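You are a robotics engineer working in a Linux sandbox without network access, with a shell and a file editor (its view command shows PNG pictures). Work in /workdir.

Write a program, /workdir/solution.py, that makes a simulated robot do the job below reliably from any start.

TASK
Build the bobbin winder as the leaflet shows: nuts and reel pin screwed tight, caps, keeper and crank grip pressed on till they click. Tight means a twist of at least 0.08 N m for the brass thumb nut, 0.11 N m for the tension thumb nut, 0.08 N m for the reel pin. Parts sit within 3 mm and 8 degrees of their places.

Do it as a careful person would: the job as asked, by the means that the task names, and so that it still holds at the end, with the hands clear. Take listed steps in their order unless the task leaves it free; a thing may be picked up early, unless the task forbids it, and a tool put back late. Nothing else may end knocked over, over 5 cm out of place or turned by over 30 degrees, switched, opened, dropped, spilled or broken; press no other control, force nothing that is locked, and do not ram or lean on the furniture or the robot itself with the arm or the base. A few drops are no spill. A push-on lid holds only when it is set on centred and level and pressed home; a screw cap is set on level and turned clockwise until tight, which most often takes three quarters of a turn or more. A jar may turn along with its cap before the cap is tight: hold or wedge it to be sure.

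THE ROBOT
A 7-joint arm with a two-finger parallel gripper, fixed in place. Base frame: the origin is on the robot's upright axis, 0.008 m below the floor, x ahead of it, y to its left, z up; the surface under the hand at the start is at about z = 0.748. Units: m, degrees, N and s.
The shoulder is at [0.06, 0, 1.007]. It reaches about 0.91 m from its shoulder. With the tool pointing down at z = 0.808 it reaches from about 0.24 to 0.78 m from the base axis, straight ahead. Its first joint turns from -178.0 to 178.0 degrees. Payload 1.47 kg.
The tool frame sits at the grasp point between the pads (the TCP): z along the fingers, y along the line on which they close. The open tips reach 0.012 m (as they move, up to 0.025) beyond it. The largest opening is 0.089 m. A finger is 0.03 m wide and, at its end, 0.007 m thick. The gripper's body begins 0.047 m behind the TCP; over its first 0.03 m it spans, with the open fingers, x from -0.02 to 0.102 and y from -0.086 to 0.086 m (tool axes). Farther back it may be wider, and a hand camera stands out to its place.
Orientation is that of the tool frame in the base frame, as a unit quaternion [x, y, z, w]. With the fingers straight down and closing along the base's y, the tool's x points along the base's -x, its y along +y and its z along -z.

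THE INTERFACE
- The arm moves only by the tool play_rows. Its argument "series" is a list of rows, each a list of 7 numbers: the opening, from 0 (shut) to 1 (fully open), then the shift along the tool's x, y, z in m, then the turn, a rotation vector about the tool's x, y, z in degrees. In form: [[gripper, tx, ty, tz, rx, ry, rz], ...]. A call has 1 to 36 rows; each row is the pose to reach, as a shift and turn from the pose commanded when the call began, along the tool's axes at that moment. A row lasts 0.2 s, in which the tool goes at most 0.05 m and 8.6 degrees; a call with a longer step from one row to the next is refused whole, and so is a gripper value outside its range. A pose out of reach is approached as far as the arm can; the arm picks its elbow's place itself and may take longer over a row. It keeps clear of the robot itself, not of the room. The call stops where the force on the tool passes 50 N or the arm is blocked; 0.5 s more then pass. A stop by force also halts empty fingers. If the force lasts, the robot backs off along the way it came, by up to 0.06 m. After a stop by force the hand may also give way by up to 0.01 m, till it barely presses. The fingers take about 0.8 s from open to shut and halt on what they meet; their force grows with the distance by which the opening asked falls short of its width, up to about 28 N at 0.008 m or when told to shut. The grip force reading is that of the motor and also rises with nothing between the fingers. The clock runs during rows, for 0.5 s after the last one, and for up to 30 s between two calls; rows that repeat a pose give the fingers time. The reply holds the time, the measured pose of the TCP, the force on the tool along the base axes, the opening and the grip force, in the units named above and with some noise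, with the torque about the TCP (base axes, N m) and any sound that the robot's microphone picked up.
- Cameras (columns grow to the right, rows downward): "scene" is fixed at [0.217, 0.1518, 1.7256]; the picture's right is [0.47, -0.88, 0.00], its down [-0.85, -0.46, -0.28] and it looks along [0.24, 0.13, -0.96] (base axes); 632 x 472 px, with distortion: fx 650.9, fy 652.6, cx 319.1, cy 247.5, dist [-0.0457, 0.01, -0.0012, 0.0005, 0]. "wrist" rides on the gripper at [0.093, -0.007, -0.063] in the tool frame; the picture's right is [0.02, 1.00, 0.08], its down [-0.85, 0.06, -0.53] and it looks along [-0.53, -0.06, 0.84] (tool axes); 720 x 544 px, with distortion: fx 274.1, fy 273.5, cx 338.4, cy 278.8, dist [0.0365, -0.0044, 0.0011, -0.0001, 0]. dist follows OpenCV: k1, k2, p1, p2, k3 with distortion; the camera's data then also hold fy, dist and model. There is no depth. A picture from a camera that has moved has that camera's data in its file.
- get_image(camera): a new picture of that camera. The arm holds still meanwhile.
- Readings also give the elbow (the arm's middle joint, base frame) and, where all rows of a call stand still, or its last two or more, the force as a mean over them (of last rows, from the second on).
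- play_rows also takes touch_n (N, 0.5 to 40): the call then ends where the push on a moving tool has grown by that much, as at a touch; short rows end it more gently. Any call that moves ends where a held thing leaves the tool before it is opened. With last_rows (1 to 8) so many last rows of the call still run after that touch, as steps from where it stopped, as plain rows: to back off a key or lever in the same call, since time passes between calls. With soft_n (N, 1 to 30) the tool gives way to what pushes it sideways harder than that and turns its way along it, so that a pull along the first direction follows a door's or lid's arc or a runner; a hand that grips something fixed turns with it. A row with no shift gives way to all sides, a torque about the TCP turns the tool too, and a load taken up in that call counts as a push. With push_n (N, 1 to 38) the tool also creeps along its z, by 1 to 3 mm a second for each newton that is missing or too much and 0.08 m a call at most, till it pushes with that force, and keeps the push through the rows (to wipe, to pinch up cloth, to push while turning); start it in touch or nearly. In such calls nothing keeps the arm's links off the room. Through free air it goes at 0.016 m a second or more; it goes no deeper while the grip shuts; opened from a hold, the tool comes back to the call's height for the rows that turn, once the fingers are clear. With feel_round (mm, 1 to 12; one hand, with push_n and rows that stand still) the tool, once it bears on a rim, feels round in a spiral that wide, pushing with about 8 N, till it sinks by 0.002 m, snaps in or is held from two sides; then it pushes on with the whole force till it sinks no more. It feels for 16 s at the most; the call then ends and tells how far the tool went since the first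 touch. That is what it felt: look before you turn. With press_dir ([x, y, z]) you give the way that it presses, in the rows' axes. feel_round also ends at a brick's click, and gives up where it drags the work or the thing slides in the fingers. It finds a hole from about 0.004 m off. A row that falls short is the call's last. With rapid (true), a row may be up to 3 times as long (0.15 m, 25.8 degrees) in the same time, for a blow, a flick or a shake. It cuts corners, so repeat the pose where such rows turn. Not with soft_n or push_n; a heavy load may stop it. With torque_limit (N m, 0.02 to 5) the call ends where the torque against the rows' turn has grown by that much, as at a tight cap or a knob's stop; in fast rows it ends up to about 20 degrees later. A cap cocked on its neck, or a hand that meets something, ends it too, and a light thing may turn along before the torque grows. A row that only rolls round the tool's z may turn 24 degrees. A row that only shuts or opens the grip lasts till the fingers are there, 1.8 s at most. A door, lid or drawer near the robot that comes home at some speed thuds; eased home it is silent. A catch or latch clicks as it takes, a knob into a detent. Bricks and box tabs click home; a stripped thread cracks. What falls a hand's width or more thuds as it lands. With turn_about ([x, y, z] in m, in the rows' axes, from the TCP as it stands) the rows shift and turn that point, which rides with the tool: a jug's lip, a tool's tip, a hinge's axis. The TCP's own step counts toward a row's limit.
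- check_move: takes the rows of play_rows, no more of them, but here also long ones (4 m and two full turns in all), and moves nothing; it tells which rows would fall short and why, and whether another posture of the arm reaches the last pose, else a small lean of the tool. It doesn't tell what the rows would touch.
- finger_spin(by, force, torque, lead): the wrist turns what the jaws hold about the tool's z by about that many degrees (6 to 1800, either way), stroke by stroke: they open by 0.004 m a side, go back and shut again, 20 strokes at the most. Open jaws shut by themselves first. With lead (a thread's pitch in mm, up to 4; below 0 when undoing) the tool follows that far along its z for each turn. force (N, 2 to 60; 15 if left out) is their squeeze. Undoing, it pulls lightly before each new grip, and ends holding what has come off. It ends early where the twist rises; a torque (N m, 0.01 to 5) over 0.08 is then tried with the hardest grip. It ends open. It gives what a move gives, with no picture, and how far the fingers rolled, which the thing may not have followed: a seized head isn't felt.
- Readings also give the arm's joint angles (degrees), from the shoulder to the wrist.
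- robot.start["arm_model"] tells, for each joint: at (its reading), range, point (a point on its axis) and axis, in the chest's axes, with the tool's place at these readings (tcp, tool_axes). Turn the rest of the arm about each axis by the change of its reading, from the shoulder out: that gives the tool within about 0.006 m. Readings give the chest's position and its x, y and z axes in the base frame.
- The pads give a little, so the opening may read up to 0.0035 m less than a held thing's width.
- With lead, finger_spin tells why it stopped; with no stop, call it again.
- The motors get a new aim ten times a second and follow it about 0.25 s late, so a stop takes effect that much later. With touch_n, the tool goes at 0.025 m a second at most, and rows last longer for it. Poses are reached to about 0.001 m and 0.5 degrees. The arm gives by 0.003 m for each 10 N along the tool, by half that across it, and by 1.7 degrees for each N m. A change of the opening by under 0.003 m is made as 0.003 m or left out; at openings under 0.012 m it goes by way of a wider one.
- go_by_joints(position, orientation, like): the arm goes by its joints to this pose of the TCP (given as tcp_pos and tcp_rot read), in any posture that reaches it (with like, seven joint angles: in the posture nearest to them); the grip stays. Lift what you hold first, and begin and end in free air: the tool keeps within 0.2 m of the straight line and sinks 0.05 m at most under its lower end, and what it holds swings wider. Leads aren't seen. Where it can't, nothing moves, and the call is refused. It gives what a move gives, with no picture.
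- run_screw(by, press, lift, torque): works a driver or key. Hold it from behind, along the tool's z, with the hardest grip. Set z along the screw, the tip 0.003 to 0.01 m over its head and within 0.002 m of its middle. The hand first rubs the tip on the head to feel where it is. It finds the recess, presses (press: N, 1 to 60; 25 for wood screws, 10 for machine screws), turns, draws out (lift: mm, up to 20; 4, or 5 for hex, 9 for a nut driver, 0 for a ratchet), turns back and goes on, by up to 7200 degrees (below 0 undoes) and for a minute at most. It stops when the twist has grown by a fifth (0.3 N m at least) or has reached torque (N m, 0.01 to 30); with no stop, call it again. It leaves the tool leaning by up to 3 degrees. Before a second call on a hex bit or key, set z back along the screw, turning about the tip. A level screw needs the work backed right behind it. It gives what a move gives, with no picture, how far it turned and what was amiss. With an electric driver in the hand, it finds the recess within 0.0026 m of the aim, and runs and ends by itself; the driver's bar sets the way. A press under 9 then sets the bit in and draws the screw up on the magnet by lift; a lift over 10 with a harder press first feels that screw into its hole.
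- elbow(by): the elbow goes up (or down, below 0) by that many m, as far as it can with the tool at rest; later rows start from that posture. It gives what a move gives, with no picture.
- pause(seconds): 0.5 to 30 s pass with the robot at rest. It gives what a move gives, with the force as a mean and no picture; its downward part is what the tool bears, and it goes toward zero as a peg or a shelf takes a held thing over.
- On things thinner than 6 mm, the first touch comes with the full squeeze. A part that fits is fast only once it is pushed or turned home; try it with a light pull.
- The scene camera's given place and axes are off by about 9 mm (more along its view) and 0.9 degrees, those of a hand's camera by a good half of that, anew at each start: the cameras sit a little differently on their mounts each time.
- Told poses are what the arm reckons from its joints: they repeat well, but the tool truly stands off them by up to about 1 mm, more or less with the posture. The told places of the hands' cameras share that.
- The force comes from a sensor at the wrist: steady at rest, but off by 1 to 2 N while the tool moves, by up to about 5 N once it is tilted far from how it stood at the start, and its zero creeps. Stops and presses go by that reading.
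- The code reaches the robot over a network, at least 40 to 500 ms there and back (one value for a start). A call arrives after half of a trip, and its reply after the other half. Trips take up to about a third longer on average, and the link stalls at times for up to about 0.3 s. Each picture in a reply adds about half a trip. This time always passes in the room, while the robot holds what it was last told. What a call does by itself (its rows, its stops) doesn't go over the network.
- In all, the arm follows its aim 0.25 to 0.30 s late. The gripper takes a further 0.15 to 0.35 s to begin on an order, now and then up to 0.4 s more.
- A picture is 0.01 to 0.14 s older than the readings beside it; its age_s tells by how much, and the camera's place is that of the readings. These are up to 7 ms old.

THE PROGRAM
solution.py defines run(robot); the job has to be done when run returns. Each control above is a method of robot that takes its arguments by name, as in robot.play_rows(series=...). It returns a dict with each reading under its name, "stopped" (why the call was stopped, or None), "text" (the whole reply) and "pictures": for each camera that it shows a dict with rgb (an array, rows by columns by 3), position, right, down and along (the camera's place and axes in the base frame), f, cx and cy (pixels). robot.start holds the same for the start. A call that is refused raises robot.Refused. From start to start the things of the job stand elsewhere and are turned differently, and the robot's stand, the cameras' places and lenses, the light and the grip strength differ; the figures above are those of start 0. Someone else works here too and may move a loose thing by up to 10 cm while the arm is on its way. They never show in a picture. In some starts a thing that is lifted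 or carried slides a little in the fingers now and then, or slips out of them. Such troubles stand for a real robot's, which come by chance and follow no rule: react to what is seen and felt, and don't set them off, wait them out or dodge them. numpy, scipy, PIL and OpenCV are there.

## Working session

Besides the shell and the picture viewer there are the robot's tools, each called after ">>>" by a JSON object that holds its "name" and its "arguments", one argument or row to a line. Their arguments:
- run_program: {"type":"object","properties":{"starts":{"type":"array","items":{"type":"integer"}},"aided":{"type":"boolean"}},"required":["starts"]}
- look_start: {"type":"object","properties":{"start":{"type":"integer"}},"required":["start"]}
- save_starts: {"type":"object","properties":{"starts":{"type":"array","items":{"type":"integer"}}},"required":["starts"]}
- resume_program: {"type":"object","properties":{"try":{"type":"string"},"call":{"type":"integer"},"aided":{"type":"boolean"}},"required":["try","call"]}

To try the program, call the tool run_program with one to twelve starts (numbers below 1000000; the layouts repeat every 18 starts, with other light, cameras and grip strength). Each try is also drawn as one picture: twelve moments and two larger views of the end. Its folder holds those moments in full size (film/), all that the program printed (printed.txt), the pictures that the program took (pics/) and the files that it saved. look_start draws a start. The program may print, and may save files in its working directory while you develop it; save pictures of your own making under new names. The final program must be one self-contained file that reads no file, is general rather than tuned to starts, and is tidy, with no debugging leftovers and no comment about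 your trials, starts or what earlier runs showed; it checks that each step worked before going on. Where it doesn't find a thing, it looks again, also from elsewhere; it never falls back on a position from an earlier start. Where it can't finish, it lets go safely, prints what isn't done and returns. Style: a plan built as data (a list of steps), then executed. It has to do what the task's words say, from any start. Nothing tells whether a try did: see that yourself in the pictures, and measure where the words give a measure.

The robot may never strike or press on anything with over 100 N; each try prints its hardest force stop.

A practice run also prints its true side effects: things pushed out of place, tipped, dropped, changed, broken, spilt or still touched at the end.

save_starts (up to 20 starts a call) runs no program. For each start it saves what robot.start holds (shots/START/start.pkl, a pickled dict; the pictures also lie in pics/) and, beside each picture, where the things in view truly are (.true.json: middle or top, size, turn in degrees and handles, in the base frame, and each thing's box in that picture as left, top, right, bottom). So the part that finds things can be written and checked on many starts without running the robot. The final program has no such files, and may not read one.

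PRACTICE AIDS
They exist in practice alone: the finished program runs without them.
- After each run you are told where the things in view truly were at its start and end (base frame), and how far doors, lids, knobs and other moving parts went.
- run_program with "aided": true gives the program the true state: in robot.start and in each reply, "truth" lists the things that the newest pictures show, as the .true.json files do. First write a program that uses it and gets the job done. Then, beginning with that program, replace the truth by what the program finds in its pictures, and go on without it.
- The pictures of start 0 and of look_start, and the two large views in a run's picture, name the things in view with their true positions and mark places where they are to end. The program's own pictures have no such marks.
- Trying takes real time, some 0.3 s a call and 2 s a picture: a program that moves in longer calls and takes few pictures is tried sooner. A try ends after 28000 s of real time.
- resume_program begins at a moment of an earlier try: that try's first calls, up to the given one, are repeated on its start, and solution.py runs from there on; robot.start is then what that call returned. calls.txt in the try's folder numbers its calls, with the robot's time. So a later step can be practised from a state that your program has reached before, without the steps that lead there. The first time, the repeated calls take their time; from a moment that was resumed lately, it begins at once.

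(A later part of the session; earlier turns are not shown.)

```bash
cd /workdir && cat src/a_head.py src/g_find.py
```

```text
"""Builds the bobbin winder shown on the leaflet."""
import copy
import heapq
import itertools
from collections import namedtuple
from functools import cached_property

import cv2
import numpy as np
from scipy import ndimage
from scipy.optimize import least_squares, linear_sum_assignment
from scipy.spatial.transform import Rotation as Rot

MM = 0.001
UP = np.array([0.0, 0.0, 1.0])


def unit(v):
    v = np.asarray(v, float)
    return v / np.maximum(np.linalg.norm(v, axis=-1, keepdims=True), 1e-12)


def wrap(degrees):
    return (degrees + 180.0) % 360.0 - 180.0


def bearing(v):
    return np.degrees(np.arctan2(v[1], v[0]))


def level(heading):
    """The horizontal unit vector with that heading."""
    return np.array([np.cos(np.radians(heading)), np.sin(np.radians(heading)), 0.0])


def turn(axis, degrees):
    return Rot.from_rotvec(np.asarray(axis, float) * np.radians(degrees)).as_matrix()


def facing(heading, pitch=0.0):
    """Tool axes with the fingers down and the camera looking toward the heading; pitch swings the fingers that way."""
    return turn(UP, heading) @ turn([0, 1, 0], 180.0 - pitch)


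def ramp(value, low, high):
    """0 at low, 1 at high, and level beyond them."""
    return np.clip((value - low) / (high - low), 0.0, 1.0)


def leading(items, flags):
    """The items up to the first whose flag is false."""
    return items[:int(np.cumprod(flags).sum())]


def apart(a, b):
    """The distance between points as seen from above."""
    return np.linalg.norm((np.asarray(a) - b)[..., :2], axis=-1)


# Bounds on hue (degrees), saturation, and brightness against the paper's: nothing fits outside the outer two of four.
ANY = (-999, -998, 998, 999)
FINISHES = {
    "white": (ANY, (-1, 0, 0.16, 0.32), (0.35, 0.65, 8, 9)),
    "steel": (ANY, (-1, 0, 0.14, 0.30), (0.25, 0.42, 8, 9)),
    "grey": (ANY, (-1, 0, 0.20, 0.45), ANY),
    "black": (ANY, (-1, 0, 0.24, 0.42), (-1, 0, 0.45, 0.70)),
    "bore": (ANY, ANY, (-1, 0, 0.35, 0.75)),
    "brass": ((29, 37, 48, 56), (0.45, 0.62, 8, 9), ANY),
    "orange": ((0, 6, 16, 22), (0.40, 0.55, 8, 9), ANY),
    "red": ((-18, -10, 8, 16), (0.40, 0.55, 8, 9), ANY),
    "green": ((125, 142, 165, 180), (0.10, 0.25, 8, 9), ANY),
    "blue": ((195, 205, 225, 238), (0.30, 0.50, 8, 9), ANY),
    "purple": ((240, 255, 290, 310), (0.05, 0.18, 8, 9), ANY),
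    "timber": ((8, 18, 45, 55), (0.15, 0.28, 8, 9), ANY),
    "wood": ((14, 21, 35, 42), (0.26, 0.37, 0.64, 0.76), (0.18, 0.32, 8, 9)),
}
# The outline by which a part is spotted, as (radius, height, finish): when upright, and when it lies on its side.
OUTLINES = {
    "spacer collar": ((7, 7.9, "white"), (6, 4, "white")),
    "spindle pulley": ((8.9, 11.8, "brass"), (7.5, 6, "brass")),
    "idler wheel": ((18, 8, "orange"), (18, 5, "orange")),
    "hand wheel": ((29.4, 10, "green"), (29.4, 5, "green")),
    "idler cap": ((6.8, 11, "red"), (6.5, 6, "red")),
    "brass thumb nut": ((8.9, 10.7, "brass"), (7, 5.4, "brass")),
    "crank grip": ((6.8, 24, "wood"), (7, 12.8, "wood")),
    "bobbin": ((10.2, 11.7, "steel"), (7, 5.8, "purple")),
    "bobbin keeper": ((6.3, 12, "white"), (6.5, 6.5, "white")),
    "tension disc": ((12, 1.5, "steel"), (12, 1.5, "steel")),
    "tension spring": ((6.3, 11.8, "steel"), (6, 5.9, "steel")),
    "tension thumb nut": ((10.95, 11, "black"), (8, 5.5, "black")),
    "reel pin": ((7.9, 16.4, "steel"), (6, 11.5, "steel")),
    "felt washer": ((13.9, 3.9, "red"), (13.9, 2, "red")),
    "thread reel": ((16, 46.8, "white"), (15, 23.4, "purple")),
    "reel cap": ((9.8, 11, "blue"), (8, 6, "blue")),
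    "pin holder": ((9.3, 7.5, "wood"), (8, 4, "wood")),
}
CAPS = ("idler cap", "bobbin keeper", "reel cap", "crank grip")
EITHER_WAY_UP = ("spacer collar", "brass thumb nut", "bobbin", "tension disc", "tension spring", "tension thumb nut",
                 "felt washer", "thread reel")
BOARD = 5.5
HOLDERS = {"tension disc": (13.0,), "felt washer": (13.0,), "reel pin": ()}
Sighting = namedtuple("Sighting", "score body")


def in_hsv(colours):
    hsv = cv2.cvtColor(np.reshape(colours, (-1, 1, 3)).astype(np.float32), cv2.COLOR_RGB2HSV).reshape(np.shape(colours))
    hsv[..., 0] = (hsv[..., 0] + 40) % 360 - 40
    return hsv


def likeness(hsv, finish):
    match = np.ones(hsv.shape[:-1], np.float32)
    for channel, bounds in enumerate(FINISHES[finish]):
        if bounds is not ANY:
            match *= np.interp(hsv[..., channel], bounds, (0, 1, 1, 0))
    return match


def best_views(views, point, count=4):
    fineness = np.array([view.fineness(point[None])[0] for view in views])
    return [views[k] for k in np.argsort(-fineness)[:count] if fineness[k] > 0.35 * fineness.max()]


def edge_agreement(view, points, tangents, shifts):
    """How well the picture's edges run along these, in their weakest quarters above all."""
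    pixels, normals = view.across(points, tangents)
    x, y = normals.T
    xx, xy, yy = np.moveaxis(view.sample(view.project(points + shifts[:, None]), view.slopes), -1, 0)
    along = ((x * x - y * y) * (xx - yy) + 4 * x * y * xy) / (xx + yy + 0.12)
    spread = np.linalg.svd(pixels - pixels.mean(0), full_matrices=False)[0]
    quarter = np.round(bearing(spread.T) / 90) % 4
    return np.exp(np.mean([np.log(np.maximum(along[:, quarter == k].mean(1), 0.03)) for k in set(quarter)], 0))


def colour_agreement(view, body, shifts):
    points, faces = body.faces(view.eye)
    finishes = np.array(body.shape.finishes)[faces]
    told = view.sees(points) & (finishes != "chrome")
    if not told.any():
        return np.zeros(len(shifts))
    hsv = in_hsv(view.sample(view.project(points[told] + shifts[:, None])) / view.white)
    hsv[:, ~np.isin(finishes[told], ("black", "bore")), 2] /= view.shade
    matches = [likeness(hsv[:, finishes[told] == finish], finish) for finish in set(finishes[told])]
    match = np.average([m.mean(1) for m in matches], 0, [np.sqrt(m.shape[1]) for m in matches])
    if body.name in CAPS and body.axis @ unit(view.eye - body.middle) > 0.5:
        axes = body.seen_from(view.eye)[0]
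        crown = body.foot + body.height * body.axis + 2 * MM * np.array([level(a) for a in range(0, 360, 45)]) @ axes.T
        rough = view.sample(view.project(crown + shifts[:, None]), view.slopes) @ [1, 0, 1]
        match *= (0.4 / (rough + 0.4)).mean(1)
    return match


def agreement(views, body, shifts=np.zeros((1, 3))):
    """For each shift of a body, how well its edges and its colours agree with the pictures, from 0 to 1."""
    edge, colour, total = np.zeros(len(shifts)), np.zeros(len(shifts)), 1e-6
    for view in views:
        points, tangents = body.edges(view.eye)
        seen = view.sees(points)
        if seen.sum() >= 8:
            weight = seen.mean() ** 2
            edge += weight * edge_agreement(view, points[seen], tangents[seen], shifts)
            colour += weight * colour_agreement(view, body, shifts)
            total += weight
    return edge * colour / total ** 2


class Plan:
    """A region as seen from straight above, blended from all views, in focus at any chosen height."""

    def __init__(self, views, middle, heading, half_sizes, allowed, ground):
        self.views, self.allowed, self.ground, self.layers = views, allowed, ground, {}
        self.coarse = Chart(middle, heading, half_sizes, 8 * MM)
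        self.size = tuple(8 * n for n in self.coarse.shape[::-1])

    def point(self, index):
        return self.coarse.point((np.asarray(index) - 3.5) / 8)

    def gap_under(self, body):
        points = body.hull()
        return (points[:, 2] - self.ground(body.middle + 0.8 * (points - body.middle))).min()

    def blend(self, height):
        points, colours, total = self.coarse.points + height * MM * UP, 0.0, 1e-9
        for view in self.views:
            weight = cv2.erode(view.fineness(points).astype(np.float32), np.ones((3, 3))) ** 4
            weight, pixels = (cv2.resize(m, self.size) for m in (weight, view.project(points).astype(np.float32)))
            colours = colours + weight[..., None] * cv2.remap(view.pixels, pixels, None, cv2.INTER_LINEAR)
            total = total + weight[..., None]
        return colours / total

    def layer(self, height):
        """Colours, and the strength and direction of edges, at that height (mm)."""
        height = 2 * round(height / 2)
        if height not in self.layers:
            colours = self.blend(height)
            xx, xy, yy = np.moveaxis(slopes_of(colours), -1, 0)
            edges = np.stack([xx - yy, 2 * xy]) / (xx + yy + 0.06)
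            self.layers[height] = in_hsv(colours / self.views[0].white).astype(np.float16), edges.astype(np.float16)
        return [stored.astype(np.float32) for stored in self.layers[height]]

    def discs(self, radius, height, finish):
        """How much each place looks like the middle of a disc of that radius (mm), height and finish."""
        hsv, edges = self.layer(height)
        y, x = np.indices((2 * int(radius) + 5,) * 2) - int(radius) - 2.0
        r, angle = np.hypot(x, y), np.arctan2(y, x)
        rim, face = ramp(np.abs(r - radius), 1.2, 0), 1.0 * (r < radius - 0.3) * (r > 0.72 * radius)
        roundness = sum(cv2.filter2D(edge, -1, rim * wave(2 * angle) / rim.sum()) for edge, wave in zip(edges, (np.cos, np.sin)))
        return np.maximum(roundness, 0) * cv2.filter2D(likeness(hsv, finish), -1, face / face.sum())

    def rods(self, radius, length, height, finish):
        """How much each place looks like the middle of a lying rod of that size (mm), height and finish."""
        hsv, edges = self.layer(height)
        y, x = np.indices((int(length) // 2 * 2 + 11,) * 2) - int(length) // 2 - 5.0
        best = 0.0
        for angle in np.radians(np.arange(0, 180, 10)):
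            across, along = x * np.cos(angle) + y * np.sin(angle), y * np.cos(angle) - x * np.sin(angle)
            aligned = edges[0] * float(np.cos(2 * angle)) + edges[1] * float(np.sin(2 * angle))
            sides = [ramp(np.abs(sign * across - radius), 1.4, 0) * (np.abs(along) < 0.4 * length) for sign in (-1, 1)]
            ends = [-ramp(np.abs(sign * along - length / 2), 2.2, 0) * (np.abs(across) < 0.6 * radius) for sign in (-1, 1)]
            found = [np.maximum(cv2.filter2D(aligned, -1, line / np.abs(line).sum()), 0.02) for line in sides + ends]
            best = np.maximum(best, found[0] * found[1] * np.sqrt(found[2] * found[3]))
        return np.cbrt(best) * cv2.blur(likeness(hsv, finish), (int(1.5 * radius),) * 2)

    def peaks(self, radius, heights, finish, length=None):
        """The places that look most like such a disc, or with a length such a rod, at any of the heights; the best first."""
        best = np.max([self.rods(radius, length, height, finish) if length else self.discs(radius, height, finish)
                       for height in heights], 0)
        spots = np.argwhere((best == cv2.dilate(best, np.ones((11, 11)))) & (best > 0.015))
        places = self.point(spots[np.argsort(-best[tuple(spots.T)])])
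        return places[self.allowed(places)]


class Board(namedtuple("Board", "middle heading half_sizes")):
    def beyond(self, points):
        """How far points lie outside the board, as seen from above."""
        return (np.abs((points - self.middle) @ turn(UP, self.heading))[..., :2] - self.half_sizes).max(-1)


def find_boards(plan):
    """The two boards, told by their grain, which runs across the table's, and then by their edges."""
    colours = plan.blend(BOARD)
    xx, _, yy = np.moveaxis(cv2.blur(slopes_of(cv2.GaussianBlur(colours, (0, 0), 1.2)), (7, 7)), -1, 0)
    grain = ((xx - yy) / (xx + yy + 1e-4) + 1) * likeness(in_hsv(colours / plan.views[0].white), "timber")
    image = np.dstack([np.sqrt(colours + 10), 0.6 * grain])
    fill, boards = cv2.blur(grain, (125, 290), borderType=cv2.BORDER_CONSTANT), []
    for _ in range(2):
        middle, fits = np.array(np.unravel_index(fill.argmax(), fill.shape)), []
        fill[:, max(middle[1] - 200, 0):middle[1] + 200] = -9
        offsets = np.moveaxis(np.mgrid[-190:191, -95:96], 0, -1)
        for yaw in np.arange(-12, 12.1, 0.5):
            index = (middle + offsets @ turn(UP, yaw)[:2, :2].T)[..., ::-1].astype(np.float32)
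            patch = cv2.remap(image, index, None, cv2.INTER_LINEAR)
            sides, score = [], 0.0
            for profile, sizes in ((np.median(patch[:, 45:-45], 1), (260, 325)), (np.median(patch[65:-65], 0), (112, 145))):
                step = np.sqrt(np.linalg.norm(ndimage.gaussian_filter1d(profile, 1.2, axis=0, order=1), axis=1))
                onset = np.clip(15 * ndimage.gaussian_filter1d(profile[:, 3], 8, order=1), -0.4, 0.4)
                pairs = np.tril(np.triu((step * onset)[:, None] - step * onset, sizes[0]), sizes[1])
                sides.append(np.array(np.unravel_index(pairs.argmax(), pairs.shape)) - len(step) // 2)
                score += pairs.max() / sizes[0]
            centre = plan.point(middle + turn(UP, yaw)[:2, :2] @ np.mean(sides, 1))
            fits.append((score, Board(centre, bearing(plan.coarse.axes[:, 0]) + yaw, np.ptp(sides, axis=1) * MM / 2)))
        boards.append(max(fits, key=lambda fit: fit[0])[1])
    return boards


def lattice(*stations):
    return np.array(list(itertools.product(*stations)), float) * MM


def slide(views, body, shifts):
    """The best of these shifts of a body."""
    rates = agreement(views, body, shifts)
    return Sighting(rates.max(), body.posed(body.middle + shifts[rates.argmax()]))


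def settle(views, body, turning=0.0):
    """Fits a roughly placed body to the pictures and rates it."""
    views = best_views(views, body.middle)
    across = np.linalg.svd(body.axis[None])[2][1:]
    body = fit_body(views, body, np.eye(3) * MM, turning * across if turning else ())
    return Sighting(agreement(views, body)[0], body)


def hole_end_first(views, body):
    """Turns a lying cap round unless its foot is the end that shows a dark hole."""
    def darkness(cap):
        total, weights = 0.0, 0.3
        for view in views:
            axes, eye = cap.seen_from(view.eye)
            weight = (ramp(unit(eye)[2], -0.25, -0.7) * view.fineness(cap.foot[None])[0]) ** 2
            circle = np.array([level(angle) for angle in range(0, 360, 30)]) @ axes.T * MM * cap.scale
            hole, rim = (np.median(view.from_above(cap.foot + radius * circle)[0].sum(1)) for radius in (1.2, 4.8))
            total, weights = total + weight * (0.85 - hole / (rim + 1)), weights + weight
        return total / weights

    return max(body, body.flipped(), key=darkness)


def spot_upright(plan, name, scale, count):
    radius, height, finish = OUTLINES[name][0]
    supports = scale * np.array((0, BOARD) + HOLDERS.get(name, ()))
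    tries = []
    for place in plan.peaks(scale * radius, scale * height + np.r_[supports, scale * PLATE[2]], finish)[:count]:
        ground = (plan.ground(place) - place[2]) / MM
        shifts = lattice(np.arange(-4.5, 4.6, 1.5), np.arange(-4.5, 4.6, 1.5), [ground] if ground > 2 * BOARD else supports)
        tries.append(slide(best_views(plan.views, place), Body(name, place, UP, scale), shifts))
    return [settle(plan.views, body) for score, body in tries if score > 0.1]


def spot_fallen(plan, name, scale, places, tilts):
    """Looks at these places for a part that lies or leans."""
    height = OUTLINES[name][1][1]
    corners, sightings = SHAPES[name].corners - [0, height], []
    for place in places:
        views, tries = best_views(plan.views, place, 3), []
        grounds = (plan.ground(place + lattice((-8, 8), (-8, 8), [0])) - place[2]) / MM
        shifts = lattice(np.arange(-9, 9.1, 1.5), np.arange(-3, 3.1, 1.5), np.unique(np.linspace(min(grounds), max(grounds), 3)))
        for tilt, yaw in itertools.product(np.radians(tilts), range(0, 360, 20)):
            if yaw == 0 or np.sin(tilt) > 0.05:
                axis = np.cos(tilt) * UP + np.sin(tilt) * level(yaw)
                rest = (corners @ [np.sin(tilt), -np.cos(tilt)]).max()
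                body = Body(name, place + scale * MM * (rest * UP - height * axis), axis, scale)
                tries.append(slide(views, body, shifts @ turn(UP, yaw).T))
        tries.sort(key=lambda sighting: -sighting.score)
        sightings += [settle(plan.views, body, 0.1 * (body.tilt < 179)) for _, body in tries[:4]]
    return [Sighting(score * (0.4 + 0.6 * ramp(abs(plan.gap_under(body)), 3.5 * MM, 2 * MM)), body) for score, body in sightings]


def share_out(sightings, wanted, least=0.15):
    """Gives each wanted name a place of its own, so that the sum of the scores is the highest."""
    places = []
    for sighting in sorted(sightings, key=lambda s: -s.score * np.sqrt(s.body.radius)):
        body = sighting.body
        place = next((p for p in places if apart(p[0].body.middle, body.middle) < 0.8 * (p[0].body.radius + body.radius)), None)
        if place:
            place.append(sighting)
        elif sighting.score > least:
            places.append([sighting])
    table = [[max((s for s in place if s.body.name == name), key=lambda s: s.score, default=Sighting(0.0, None))
              for place in places] for name in wanted]
    scores = np.array([[s.score for s in row] for row in table]).reshape(len(wanted), len(places))
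    return [table[i][j] for i, j in zip(*linear_sum_assignment(scores ** 2, maximize=True)) if scores[i, j] > least]
```

```bash
cd /workdir && cat src/j_bench.py
```

```text
ROUGH_TABLE = 0.748
# A height of the TCP over the table at which the fingers pass over every part.
HIGH = 0.125
# The score from which a sighting needs no second look.
SURE = 0.4
NUDGES = lattice(np.arange(-2, 2.1), np.arange(-2, 2.1), [0])
# Places to take pictures of, behind and left of the middle of the leaflet's lower edge.
SURVEY = [(-0.30, -0.24), (-0.17, -0.24), (-0.05, -0.24), (0.06, -0.28), (-0.05, -0.08), (-0.17, -0.08), (-0.30, -0.08),
          (-0.30, 0.08), (-0.17, 0.08), (-0.05, 0.08), (0.06, 0.26), (-0.05, 0.24), (-0.17, 0.24), (-0.30, 0.24)]
# The tilts at which parts come to rest, besides upright.
TILTS = {"crank grip": (90, 180), "idler cap": (45, 90, 180), "bobbin keeper": (45, 90, 180), "reel cap": (25, 90, 180),
         "hand wheel": (7, 15, 162), "idler wheel": (15, 90, 165, 180), "spindle pulley": (25, 90, 110), "reel pin": (95,),
         "tension disc": (20, 40), "felt washer": (20, 40), "thread reel": (15, 90)}
# Views of the base for calibrating the camera: heading against the base's bearing, pitch, outward shift and height.
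CALIBRATION_VIEWS = [(-20, 0, -0.04, 0.22), (-75, 0, -0.03, 0.16), (-170, 0, -0.08, 0.17), (75, 0, -0.03, 0.16),
                     (20, 25, -0.04, 0.15), (20, -20, -0.03, 0.18)]


class Bench:
    """What is known of the table and the things on it, and the ways of finding out more."""

    def __init__(self, arm):
        self.arm, self.mount, self.white = arm, np.zeros(6), np.full(3, 160.0)
        self.base, self.stands, self.boards, self.pedestals = None, [], [], []
        self.loose, self.missing, self.built, self.views = [], [], [], []

    def look(self):
        view = self.arm.picture(self.mount)
        view.white, view.screens = self.white, self.stands
        return view

    def assembly(self):
        """The posts, and the parts built onto them so far."""
        return [Body(name, self.base.place(local), UP, self.base.scale) for name, local in [*POSTS.items(), *self.built]]

    def ground(self, points):
        rise = PLATE[2] * (self.base.beyond(points) < MM)
        for board in self.boards:
            rise = np.maximum(rise, BOARD * (board.beyond(points) < MM))
        return self.base.table + rise * MM * self.base.scale

    def space(self, ignored=None, added=()):
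        points = [self.base.place(lattice(np.linspace(-110, 110, 38), np.linspace(-42, 42, 15), [-4]) / MM)]
        for body in [*self.assembly(), *self.loose, *added]:
            if body is not ignored:
                points.append(body.hull())
        for wheel in (body for body in self.loose if body.name == "hand wheel" and body is not ignored):
            points.append([wheel.at(26) + 0.8 * wheel.radius * level(angle) for angle in range(0, 360, 10)])
        return Space(self.arm, self.stands, self.base.table, self.ground, np.vstack(points))

    def on_table(self, deep, along):
        """A point on the table, measured from the middle of the leaflet's lower edge."""
        leaflet = self.stands[0]
        return leaflet.foot + deep * level(leaflet.heading) + along * level(leaflet.heading + 90)

    def swing_to(self, p, heading, pitch=0.0):
        """Goes by the joints to the nearest pose within reach; for use high above the table."""
        for inward, twist in itertools.product(np.arange(0, 0.2, 0.02), (0, -20, 20)):
            place, R = p - inward * np.sign(apart(p, 0) - 0.5) * level(bearing(p)), facing(heading + twist, pitch)
            q, margin = self.arm.chain.inverse(place, R)
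            if margin[0] > 14:
                return self.arm.call("go_by_joints", position=place.tolist(), like=q[0].tolist(),
                                     orientation=Rot.from_matrix(R).as_quat().tolist())

    def find_base(self):
        for toward in (0, 40, -40, 20, -20):
            self.swing_to(0.38 * level(toward) + 1.05 * UP, toward - 20)
            views = [self.look()]
            base = spot_base(views[0], 0.5 * level(toward) + (ROUGH_TABLE + 0.01) * UP, (0.45, 0.55), range(0, 180, 3), (0.92, 1, 1.08))
            if base is None:
                continue
            for heading, pitch, outward, height in CALIBRATION_VIEWS:
                ahead = bearing(base.top)
                self.swing_to(np.r_[base.top[:2], ROUGH_TABLE + height] + outward * level(ahead), ahead + heading, pitch)
                views.append(self.look())
            base, mount, agreeing = calibrate(views, base)
            leaflet = find_leaflet(views, base) if (agreeing > 50).sum() >= 5 else None
            if leaflet:
                break
        else:
            raise Trouble("the winder's base and its leaflet were not found")
        self.mount, self.white = mount, paper_colour(views, leaflet)
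        self.stands += [leaflet] + find_neighbours(views, leaflet)
        for view in views:
            view.white = self.white
        self.base = max((base, base._replace(yaw=base.yaw + 180)),
                        key=lambda way: sum(agreement(views[1:], way.post(name))[0] for name in POSTS))

    def feel_plate(self):
        """Touches the plate, and sets the heights that the camera gives by it."""
        self.arm.grip(0.012)
        space, spot = self.space(), self.base.place((48, 22, 0))
        poses = [(spot + (tip_reach(self.arm.width) + 0.010) * UP, facing(heading)) for heading in range(0, 360, 10)]
        pose = space.pick_of(poses, finger_boxes(self.arm.width), least=0.005)
        if pose:
            self.arm.follow(space.route(pose, space.table + HIGH))
            self.arm.move(pose[0] - 0.018 * UP, pose[1], 0.003, touch_n=3)
            error = self.arm.tcp[2] - tip_reach(self.arm.width) - spot[2]
            if self.arm.stopped and abs(error) < 0.004:
                self.mount[2] -= error
                self.base = self.base._replace(top=self.base.top + error * UP)
                self.stands[:] = [stand._replace(foot=stand.foot + error * UP) for stand in self.stands]

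    def view_of(self, target, distance, heading=None, slant=18):
        """Takes a picture of a place, if the hand can get there; as far as may be, toward that heading and at that slant."""
        space, now = self.space(), heading_and_pitch(self.arm.tool)[0]
        options = np.array(list(itertools.product(range(0, 360, 15), (0, -20, -40, 20), (6, 18, 33), (0, 0.03, 0.06, 0.12))))
        toward, pitch, angle, further = options.T
        R = np.array([facing(*angles) for angles in options[:, :2]])
        sight = np.column_stack([-np.tan(np.radians(angle)), 0 * angle, 1 + 0 * angle]) * (distance + further[:, None])
        p = target - (R @ (sight + self.arm.camera)[..., None])[..., 0]
        q, fine = space.postures(p, R)
        fine &= p[:, 2] > space.table + (0.045 if self.boards else HIGH - 0.012)
        costs = (np.abs(wrap(toward - now)) / 200 if heading is None else np.abs(wrap(toward - heading)) / 25)
        costs += space.awkwardness(q, 1.0) + np.abs(pitch) / 15 + np.abs(angle + pitch - slant) / 30 + further / 0.04
        fingers = finger_boxes(self.arm.width)
        roomy = (k for k in np.flatnonzero(fine)[np.argsort(costs[fine])] if space.clearance(p[[k]], R[[k]], fingers)[0] > 0.014)
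        for k in itertools.islice(roomy, 3):
            way = space.route((p[k], R[k]), space.table + HIGH - 0.012)
            if way:
                return [self.look()] if self.arm.play(self.arm.through(way)) else []
        return []

    def views_round(self, target, distance, headings):
        return [view for heading in headings for view in self.view_of(target, distance, heading, 33)]

    def survey(self):
        """Pictures of the whole table, from above the tallest of the parts."""
        return [view for deep, along in SURVEY for view in self.view_of(self.on_table(deep, along), 0.18)]

    def follow_base(self, views):
        """Takes up small shifts of the base; tells whether it is still about where it was."""
        base, _, agreeing = fit_base([view.past(self.assembly()) for view in views], self.base, 3, (6, 3, 2))
        if agreeing.max(initial=0) < 35 or apart(base.top, self.base.top) > 0.005:
            return False
        self.base = base
        return True

    def find_base_again(self):
        for distance, half_size in ((0.20, 0.25), (0.30, 0.35)):
            for view in self.view_of(self.base.top, distance, self.base.yaw + 90) or self.view_of(self.base.top, distance):
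                base = spot_base(view, self.base.top, (half_size,) * 2, self.base.yaw + np.arange(-90, 90, 3), [self.base.scale])
                if base:
                    base = fit_base([view], base._replace(top=np.r_[base.top[:2], self.base.top[2]]), 3)[0]
                    self.base = max((base, base._replace(yaw=base.yaw + 180)), key=lambda way: sum(
                        agreement([view], Body(name, way.place(local), UP, way.scale))[0]
                        for name, local in [*POSTS.items(), *self.built]))
                    return
        raise Trouble("the base was not found again")

    def unclaimed(self, points):
        """Whether nothing that is known stands at these points."""
        return np.all([stand.distance(points) > 2 * MM for stand in self.stands]
                      + [apart(points, body.middle) > body.radius + MM for body in self.assembly() + self.loose], 0)

    def plan(self, middle, half_sizes):
        return Plan(self.views, np.r_[middle[:2], self.base.table], self.stands[0].heading, half_sizes, self.unclaimed, self.ground)

    def sightings(self, plan, names, count):
        """Places where these parts may be. One that isn't plainly standing somewhere is also sought in other poses."""
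        scale = self.base.scale
        sightings = [sighting for name in set(names) for sighting in spot_upright(plan, name, scale, count)]
        standing = [body for _, body in share_out(sightings, [name for name in names if name != "crank grip"], SURE)
                    if not self.on_an_edge(body)]
        for name in set(names) - {"pin holder"}:
            if names.count(name) > sum(body.name == name for body in standing):
                radius, _, finish = OUTLINES[name][1]
                places = plan.peaks(scale * radius, scale * (min(radius, 15) + np.array([-3, 0, BOARD, PLATE[2]])), finish)
                places = [place for place in places if all(apart(place, body.middle) > body.radius + 2 * MM for body in standing)]
                sightings += spot_fallen(plan, name, scale, places[:(count + 1) // 2], TILTS.get(name, (20, 45, 90)))
        return sightings

    def on_an_edge(self, body):
        return any(-3 * MM < raised.beyond(body.middle) < body.radius + MM for raised in [self.base, *self.boards])

    def take_stock(self, plan):
        """Finds the missing parts in a plan, with a closer look wherever there is doubt."""
        sightings, visited = self.sightings(plan, self.missing, 14 if len(self.missing) > 3 else 6), []
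        for _ in range(12):
            found = share_out(sightings, self.missing)
            weakest = {name: min([s.score for s in found if s.body.name == name], default=0) for name in self.missing}
            rivals = [s for s in sightings if s.score > max(0.7 * weakest[s.body.name], 0.1)
                      and all(apart(s.body.middle, body.middle) > body.radius + 0.012 for _, body in found)]
            doubts = [s for s in found if s.score < SURE or s.body.tilt > 0 or self.on_an_edge(s.body)]
            doubts = [body for _, body in doubts + sorted(rivals, key=lambda s: -s.score)
                      if body.name != "pin holder" and all(apart(body.middle, place) > 0.015 for place in visited)]
            if not doubts:
                break
            place, way = doubts[0].middle, bearing(doubts[0].axis) if doubts[0].tilt > 60 else self.stands[0].heading + 90
            self.loose, known = self.loose + [body for _, body in found], self.loose
            try:
                self.views += self.views_round(place, 0.11, (way, way + 180))
            finally:
                self.loose = known
            visited.append(place)
            names = {body.name for _, body in sightings if apart(body.middle, place) < 0.015}
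            names |= {name for name, score in weakest.items() if score < SURE}
            sightings = [s for s in sightings if apart(s.body.middle, place) >= 0.015] + [
                s for name in names for s in self.sightings(self.plan(place, (0.05, 0.05)), [name], 3)
                if apart(s.body.middle, place) < 0.015]
        for _, body in share_out(sightings, self.missing, 0.2):
            self.missing.remove(body.name)
            self.loose.append(self.at_rest(body))
        self.missing = [name for name in self.missing if name != "pin holder"]

    def at_rest(self, body):
        """Tidies a sighting: which way up the part is, and just what it stands on."""
        if body.name in EITHER_WAY_UP and body.tilt > 90:
            body = body.flipped()
        if body.name in CAPS and 60 < body.tilt < 120:
            body = hole_end_first(self.views, body)
        if body.radius * np.radians(body.tilt) > 1.2 * MM:
            return body
        levels = self.base.table + MM * body.scale * np.array((0, BOARD, *HOLDERS.get(body.name, ())))
        if self.base.beyond(body.middle) < 0:
            levels = self.base.top[2:]
        foot = np.r_[body.middle[:2], levels[np.abs(levels - body.foot[2]).argmin()]]
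        return fit_body(best_views(self.views, foot), body._replace(foot=foot, axis=UP), np.eye(3)[:2] * MM)

    def lose(self, body):
        self.missing += [other.name for other in self.loose if other is body]
        self.loose = [other for other in self.loose if other is not body]

    def search(self, near=None):
        """Takes new pictures, round a place or of the whole table, and sets right what is known of the loose parts."""
        if near is None:
            self.views, plan_area = self.survey(), (self.on_table(-0.11, 0), (0.27, 0.40))
        else:
            near = np.r_[near[:2], self.base.table]
            places = [near + 0.06 * level(self.stands[0].heading + angle) for angle in (45, 135, 225, 315)]
            self.views, plan_area = [view for place in places for view in self.view_of(place, 0.18)], (near, (0.15, 0.15))
        self.follow_base(self.views)
        for body in list(self.loose):
            views = best_views(self.views, body.middle)
            if len(views) > 1 and body.name != "pin holder" and slide(views, body, NUDGES).score < 0.12:
                self.lose(body)
        plan = self.plan(*plan_area)
        if near is None:
            self.boards = find_boards(plan)
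            self.stands[1:] = find_neighbours(self.views, self.stands[0]) or self.stands[1:]
        self.take_stock(plan)

    def crank_heading(self, views, wheel, name="crank pin"):
        """The way from the wheel's middle to its crank pin, or to the grip on it."""
        throws = CRANK_THROW * MM * wheel.scale * np.array([level(angle) for angle in range(0, 360, 2)]).reshape(-1, 9, 3)
        score, pin = max((slide(views, Body(name, wheel.at(10) + arc[4], UP, wheel.scale), arc - arc[4]) for arc in throws),
                         key=lambda sighting: sighting.score)
        if score < 0.07:
            raise Trouble(f"the {name} was not seen")
        way = bearing(pin.foot - wheel.foot)
        return bearing(fit_body(views, pin, [level(way + 90) * MM]).foot - wheel.foot)

    def free_spots(self, near, radius):
        """Flat, open places on and between the boards, the handiest first."""
        ends, ahead = [board.middle for board in self.boards], level(self.stands[0].heading)
        spots = (np.linspace(*ends, 30)[:, None] + np.outer(np.linspace(-0.11, 0.11, 15), ahead)).reshape(-1, 3)
        room = np.min([self.base.beyond(spots), self.stands[0].distance(spots) - 0.02]
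                      + [np.abs(board.beyond(spots)) + 0.004 for board in self.boards]
                      + [apart(spots, body.middle) - body.radius for body in self.loose]
                      + [apart(spots, place) - 0.010 for place in self.pedestals], 0) - radius
        spots[:, 2] = self.ground(spots)
        costs = apart(spots, near) + 0.5 * np.abs(apart(spots, 0) - 0.5) + 0.3 * ramp(room, 0.04, 0.01)
        return spots[np.argsort(costs)][room[np.argsort(costs)] > 0.015]
```

```bash
cd /workdir && cat src/l_job.py | head -260
```

```text
# A part goes on a post: its foot passes the entry height and ends at the seat (nominal mm over the plate).
Step = namedtuple("Step", "part post entry seat finish twist", defaults=("set", 0.0))
STEPS = [
    Step("spacer collar", "wheel post", 37, 0),
    Step("spacer collar", "idler post", 30.3, 0),
    Step("spacer collar", "spindle post", 16.8, 0),
    Step("spindle pulley", "spindle post", 16.8, 7.7),
    Step("hand wheel", "wheel post", 37, 7.7),
    Step("idler wheel", "idler post", 30.3, 7.7),
    Step("brass thumb nut", "wheel post", 37, 28.3, "screw", 0.08),
    Step("idler cap", "idler post", 30.3, 21.6, "press"),
    Step("crank grip", "crank pin", 33.7, 18.0, "press"),
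    Step("bobbin", "spindle post", 39.7, 19.5),
    Step("bobbin keeper", "spindle post", 39.7, 31.3, "press"),
    Step("tension disc", "tension post", 35.5, 7.7),
    Step("tension disc", "tension post", 35.5, 10.7),
    Step("tension spring", "tension post", 35.5, 13.7),
    Step("tension thumb nut", "tension post", 35.5, 26.3, "screw", 0.11),
    Step("reel pin", "reel boss", 7.7, 1.2, "screw", 0.08),
    Step("felt washer", "reel boss", 77.2, 17.5),
    Step("thread reel", "reel boss", 77.2, 21.5),
    Step("reel cap", "reel boss", 77.2, 68.8, "press"),
]
THREAD = 1.0 * MM


class Job:
    """Carries out the steps."""

    def __init__(self, robot):
        self.arm = Arm(robot)
        self.bench = Bench(self.arm)
        self.sought, self.hold, self.last_seen, self.crank = None, None, None, 0.0
        self.near_post, self.base_moved, self.fumbled = False, False, []

    def prepare(self):
        self.bench.find_base()
        self.bench.feel_plate()
        self.stand_back()
        self.bench.missing = [step.part for step in STEPS] + ["pin holder"]
        self.bench.search()

    def local(self, step, height):
        if step.post == "crank pin":
            return POSTS["wheel post"] + CRANK_THROW * level(self.crank) + height * UP
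        return POSTS[step.post] + height * UP

    def target(self, step, height=None):
        base = self.bench.base
        return Body(step.part, base.place(self.local(step, step.seat if height is None else height)), UP, base.scale)

    def travel(self, space, pose):
        """Goes to a pose, low over the table if a part is held and over everything if not."""
        self.arm.lift_elbow()
        if self.hold:
            self.arm.follow(space.route(pose, 0.0, bounds(self.hold)))
        else:
            self.arm.follow(space.route(pose, space.table + HIGH * (apart(pose[0], self.arm.tcp) > 0.03)))

    def stand_back(self):
        """Lifts the empty hand clear of everything and opens it, so that the camera sees between the fingers."""
        arm, space = self.arm, self.bench.space()
        arm.rise(space.table + HIGH)
        inward, heading = (self.bench.base.top - arm.tcp) * [1, 1, 0], heading_and_pitch(arm.tool)[0]
        poses = [arm.pose] + [(np.r_[(arm.tcp + share * inward)[:2], space.table + HIGH], facing(heading + swing))
                              for share in (0.25, 0.5, 0.75, 1) for swing in (0, 40, -40, 90, -90)]
        first = space.allows(poses, finger_boxes(FULL_WIDTH), 0.008).argmax()
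        if first:
            self.travel(space, poses[first])
        arm.grip(FULL_WIDTH)

    def locate(self, name):
        bench = self.bench
        for near in [self.last_seen] * (self.last_seen is not None) + [None, None]:
            if any(body.name == name for body in bench.loose) and (name not in bench.missing or near is None):
                break
            self.stand_back()
            bench.search(near)
        self.last_seen = None
        bodies = [body for body in bench.loose if body.name == name]
        if not bodies:
            raise Trouble(f"the {name} was not found")
        self.sought = min(bodies, key=lambda body: body.tilt + apart(body.foot, bench.base.top))
        self.last_seen = self.sought.middle
        return self.sought

    def grips(self, body):
        return abs(self.arm.width - grip_width(body) + 0.5 * MM) < 2.5 * MM

    def seize(self, body, p, R):
        """Slides the fingers round a part till they are in that pose, and shuts them on it."""
        arm = self.arm
        arm.move(p - 0.010 * R[:, 2], R, 0.005, touch_n=5)
        if arm.stopped or not arm.move(p, R, 0.004, touch_n=5) and np.linalg.norm(p - arm.tcp) > 1.5 * MM:
            raise Trouble(f"the fingers met something on their way to the {body.name}")
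        hold, opening = squared(body.within(*arm.pose)), arm.opening
        arm.grip(0)
        if not self.grips(body):
            arm.grip(opening)
            raise Trouble(f"the fingers did not close on the {body.name}")
        self.hold = hold

    def shift_on_table(self, body):
        """How far a part stands from where it was thought to, by a picture from close by."""
        view = self.bench.look()
        view.shade = 0.7
        score, seen = slide([view], body, NUDGES)
        shift = fit_body([view], seen, np.eye(3)[:2] * MM).foot - body.foot
        self.arm.robot.say("seen %.2f" % score, shift[:2] * 1e3)
        if score < 0.1:
            raise Trouble(f"the {body.name} is no longer where it was")
        return shift * ramp(np.linalg.norm(shift), -0.5 * MM, 1.5 * MM)

    def ways_to_take(self, body, tilt=0):
        """Grasps of a part, the best first, but those like one that has just failed last."""
        ways = itertools.islice(grasps(self.bench.space(body), body, tilt), 60)
        if not self.fumbled:
            return ways
        return sorted(ways, key=lambda grasp: sum(np.linalg.norm(grasp.pose[1] - R) < 0.5 for R in self.fumbled))

    def take(self, body, grasp):
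        """Looks at the part once more, and picks it up."""
        arm, bench = self.arm, self.bench
        arm.grip(grip_width(body) + grasp.slack)
        self.travel(bench.space(), hover(grasp))
        bench.lose(body)
        arm.robot.say("take", body.name, 0, "[] hold", grasp.hold.foot * 1e3, np.round(heading_and_pitch(grasp.pose[1])))
        shift = self.shift_on_table(body)
        self.fumbled.append(grasp.pose[1])
        self.seize(body.posed(body.middle + shift), grasp.pose[0] + shift, grasp.pose[1])
        self.fumbled.pop()
        if body.name in HOLDERS:
            bench.pedestals.append(body.foot)
        arm.rise(arm.tcp[2] + LIFT)
        self.check_hold()

    def check_hold(self):
        if not self.arm.holds:
            raise Trouble(f"the {self.hold.name} slipped from the fingers")

    def resting_place(self, hold, tilt, near, ignored=None):
        """A pose in which to set a held part down with that tilt, and how it will then lie; None if there is none."""
        space, exact = self.bench.space(ignored), pitch_for(hold, tilt)
        pitch = np.clip(exact, *PITCHES)
        depths = [(points @ facing(0, pitch)[2]).min() for points in (tip_corners(hold), hold.hull())]
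        if lean_left(hold, tilt) > 0.55 or depths[0] < depths[1] - 0.0015 * (hold.height < 0.005):
            return None
        for spot in self.bench.free_spots(near, hold.radius if tilt == 0 else hold.height / 2)[:160:4]:
            poses = []
            for heading in range(0, 360, 20):
                R = facing(heading, pitch)
                turned = hold.moved(0, R)
                poses.append((spot - np.r_[turned.middle[:2], turned.hull()[:, 2].min()], R))
            poses = list(itertools.compress(poses, space.allows(poses, fingers_round(hold), 0.005)))
            while poses:
                pose = space.pick_of(poses, fingers_round(hold))
                axis = UP if tilt == 0 else facing(heading_and_pitch(pose[1])[0], exact) @ hold.axis
                body = hold.posed(spot + (hold.height / 2 if tilt == 0 else hold.radius) * UP, axis)
                if tilt == 0 or next(grasps(space, body), None):
                    return pose, body
                poses = [other for other in poses if other is not pose]
        return None

    def set_down(self, pose, body):
        arm, (p, R) = self.arm, pose
        self.travel(self.bench.space(), (p + 0.020 * UP, R))
        arm.move(p - 0.006 * UP, R, 0.003, touch_n=3)
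        arm.grip(grip_width(body) + SLACK)
        self.hold, self.last_seen = None, body.middle
        arm.rise(arm.tcp[2] + body.height + 0.015)

    def rearrange(self, body):
        """Sets a part that can't go straight to its post down upright in the open, or at least lying handily."""
        for tilt in (0, 90) if body.tilt > 45 else (0,):
            for grasp in self.ways_to_take(body, tilt):
                rest = self.resting_place(grasp.hold, tilt, body.middle, body)
                if rest:
                    self.take(body, grasp)
                    return self.set_down(*rest)
        raise Trouble(f"the hand can't get at the {body.name}")

    def pose_on_post(self, step, hold, heading=None):
        """The pose in which the held part is on its seat; None if the hand can't be there."""
        space, target, fingers = self.bench.space(), self.target(step), fingers_round(hold, 0.007)
        headings = self.bench.base.yaw + np.arange(0, 360, 10) if heading is None else [heading]
        poses = [(target.foot - R @ hold.foot, R) for R in (facing(way, pitch_for(hold)) for way in headings)]
        above = (step.entry - step.seat + 16) * MM * UP
        fine = space.allows(poses, fingers, 0.0) & space.allows([(p + above, R) for p, R in poses], fingers)
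        costs = np.abs(np.sin(np.radians(np.subtract(headings, self.bench.base.yaw))))
        if step.finish == "screw":
            costs = -np.cumprod([np.roll(fine, k) for k in range(16)], 0).sum(0) / 8
        return space.pick_of(list(itertools.compress(poses, fine)), fingers, costs[fine], 0.0) if fine.any() else None

    def fetch(self, step):
        """Gets the step's part into the hand so that it can go on its post; gives the hand's heading there, if that matters."""
        bench = self.bench
        for _ in range(5):
            body = self.locate(step.part)
            if body.tilt == 0:
                wheel = step.part == "hand wheel"
                swing = bench.base.yaw - bench.crank_heading(self.views_of_wheel(body), body) if wheel else None
                for grasp in self.ways_to_take(body):
                    heading = heading_and_pitch(grasp.pose[1])[0] + swing if wheel else None
                    if self.pose_on_post(step, grasp.hold, heading):
                        self.take(body, grasp)
                        return heading
            self.rearrange(body)
        raise Trouble(f"the {step.part} could not be stood up")

    def views_of_wheel(self, wheel):
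        return self.bench.views_round(wheel.at(15), 0.12, self.bench.stands[0].heading + np.array([-70, 70]))

    def views_of_post(self, step):
        """Views of the step's place from both sides of the base."""
        bench = self.bench
        self.stand_back()
        for _ in range(2):
            views = bench.views_round(self.target(step).middle, 0.12, bench.base.yaw + np.array([-90, 90]))
            if bench.follow_base(views):
                return views
            bench.find_base_again()
        raise Trouble("the base can't be made out")

    def note_crank(self, views, name="crank pin"):
        bench = self.bench
        others = [body for body in bench.assembly() if body.name != "crank pin"]
        wheel = next(body for body in others if body.name == "hand wheel")
        self.crank = wrap(bench.crank_heading([view.past(others) for view in views], wheel, name) - bench.base.yaw)
        self.arm.robot.say("crank", self.crank)
        pin = POSTS["wheel post"] + CRANK_THROW * level(self.crank) + 17.7 * UP
        bench.built = [entry for entry in bench.built if entry[0] != "crank pin"] + [("crank pin", pin)]

    def set_crank(self, step):
        """Turns the crank by its grip till it points at the idler, as on the leaflet."""
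        for tries_left in (2, 1, 0):
            self.note_crank(self.views_of_post(step), step.part)
            if abs(self.crank) < 3 or not tries_left or not self.take_on_post(step, 0):
                return
            p, R = self.arm.pose
            arc = np.linspace(self.crank, 0, int(abs(self.crank) / 5) + 2)[1:]
            self.arm.play([(p + CRANK_THROW * MM * (level(angle) - level(self.crank)) @ turn(UP, -self.bench.base.yaw), R)
                           for angle in arc], touch_n=6)
            self.let_go_on_post(step)

    def above_seat(self, step):
        """How far the held part is above its seat, in nominal mm."""
        return (self.hold.moved(*self.arm.pose).foot - self.target(step).foot)[2] / (MM * self.hold.scale)

    def bring(self, step, heading):
        """Brings the held part to just above its post."""
        arm, bench = self.arm, self.bench
        pose = self.pose_on_post(step, self.hold, heading)
        if not pose:
            raise Trouble(f"the hand can't bring the {step.part} to its post")
        R = pose[1]
        self.travel(bench.space(), (self.target(step, step.entry + 14).foot - R @ self.hold.foot, R))
        view = bench.look()
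        if not bench.follow_base([view.past([self.hold.moved(*arm.pose)])]):
```

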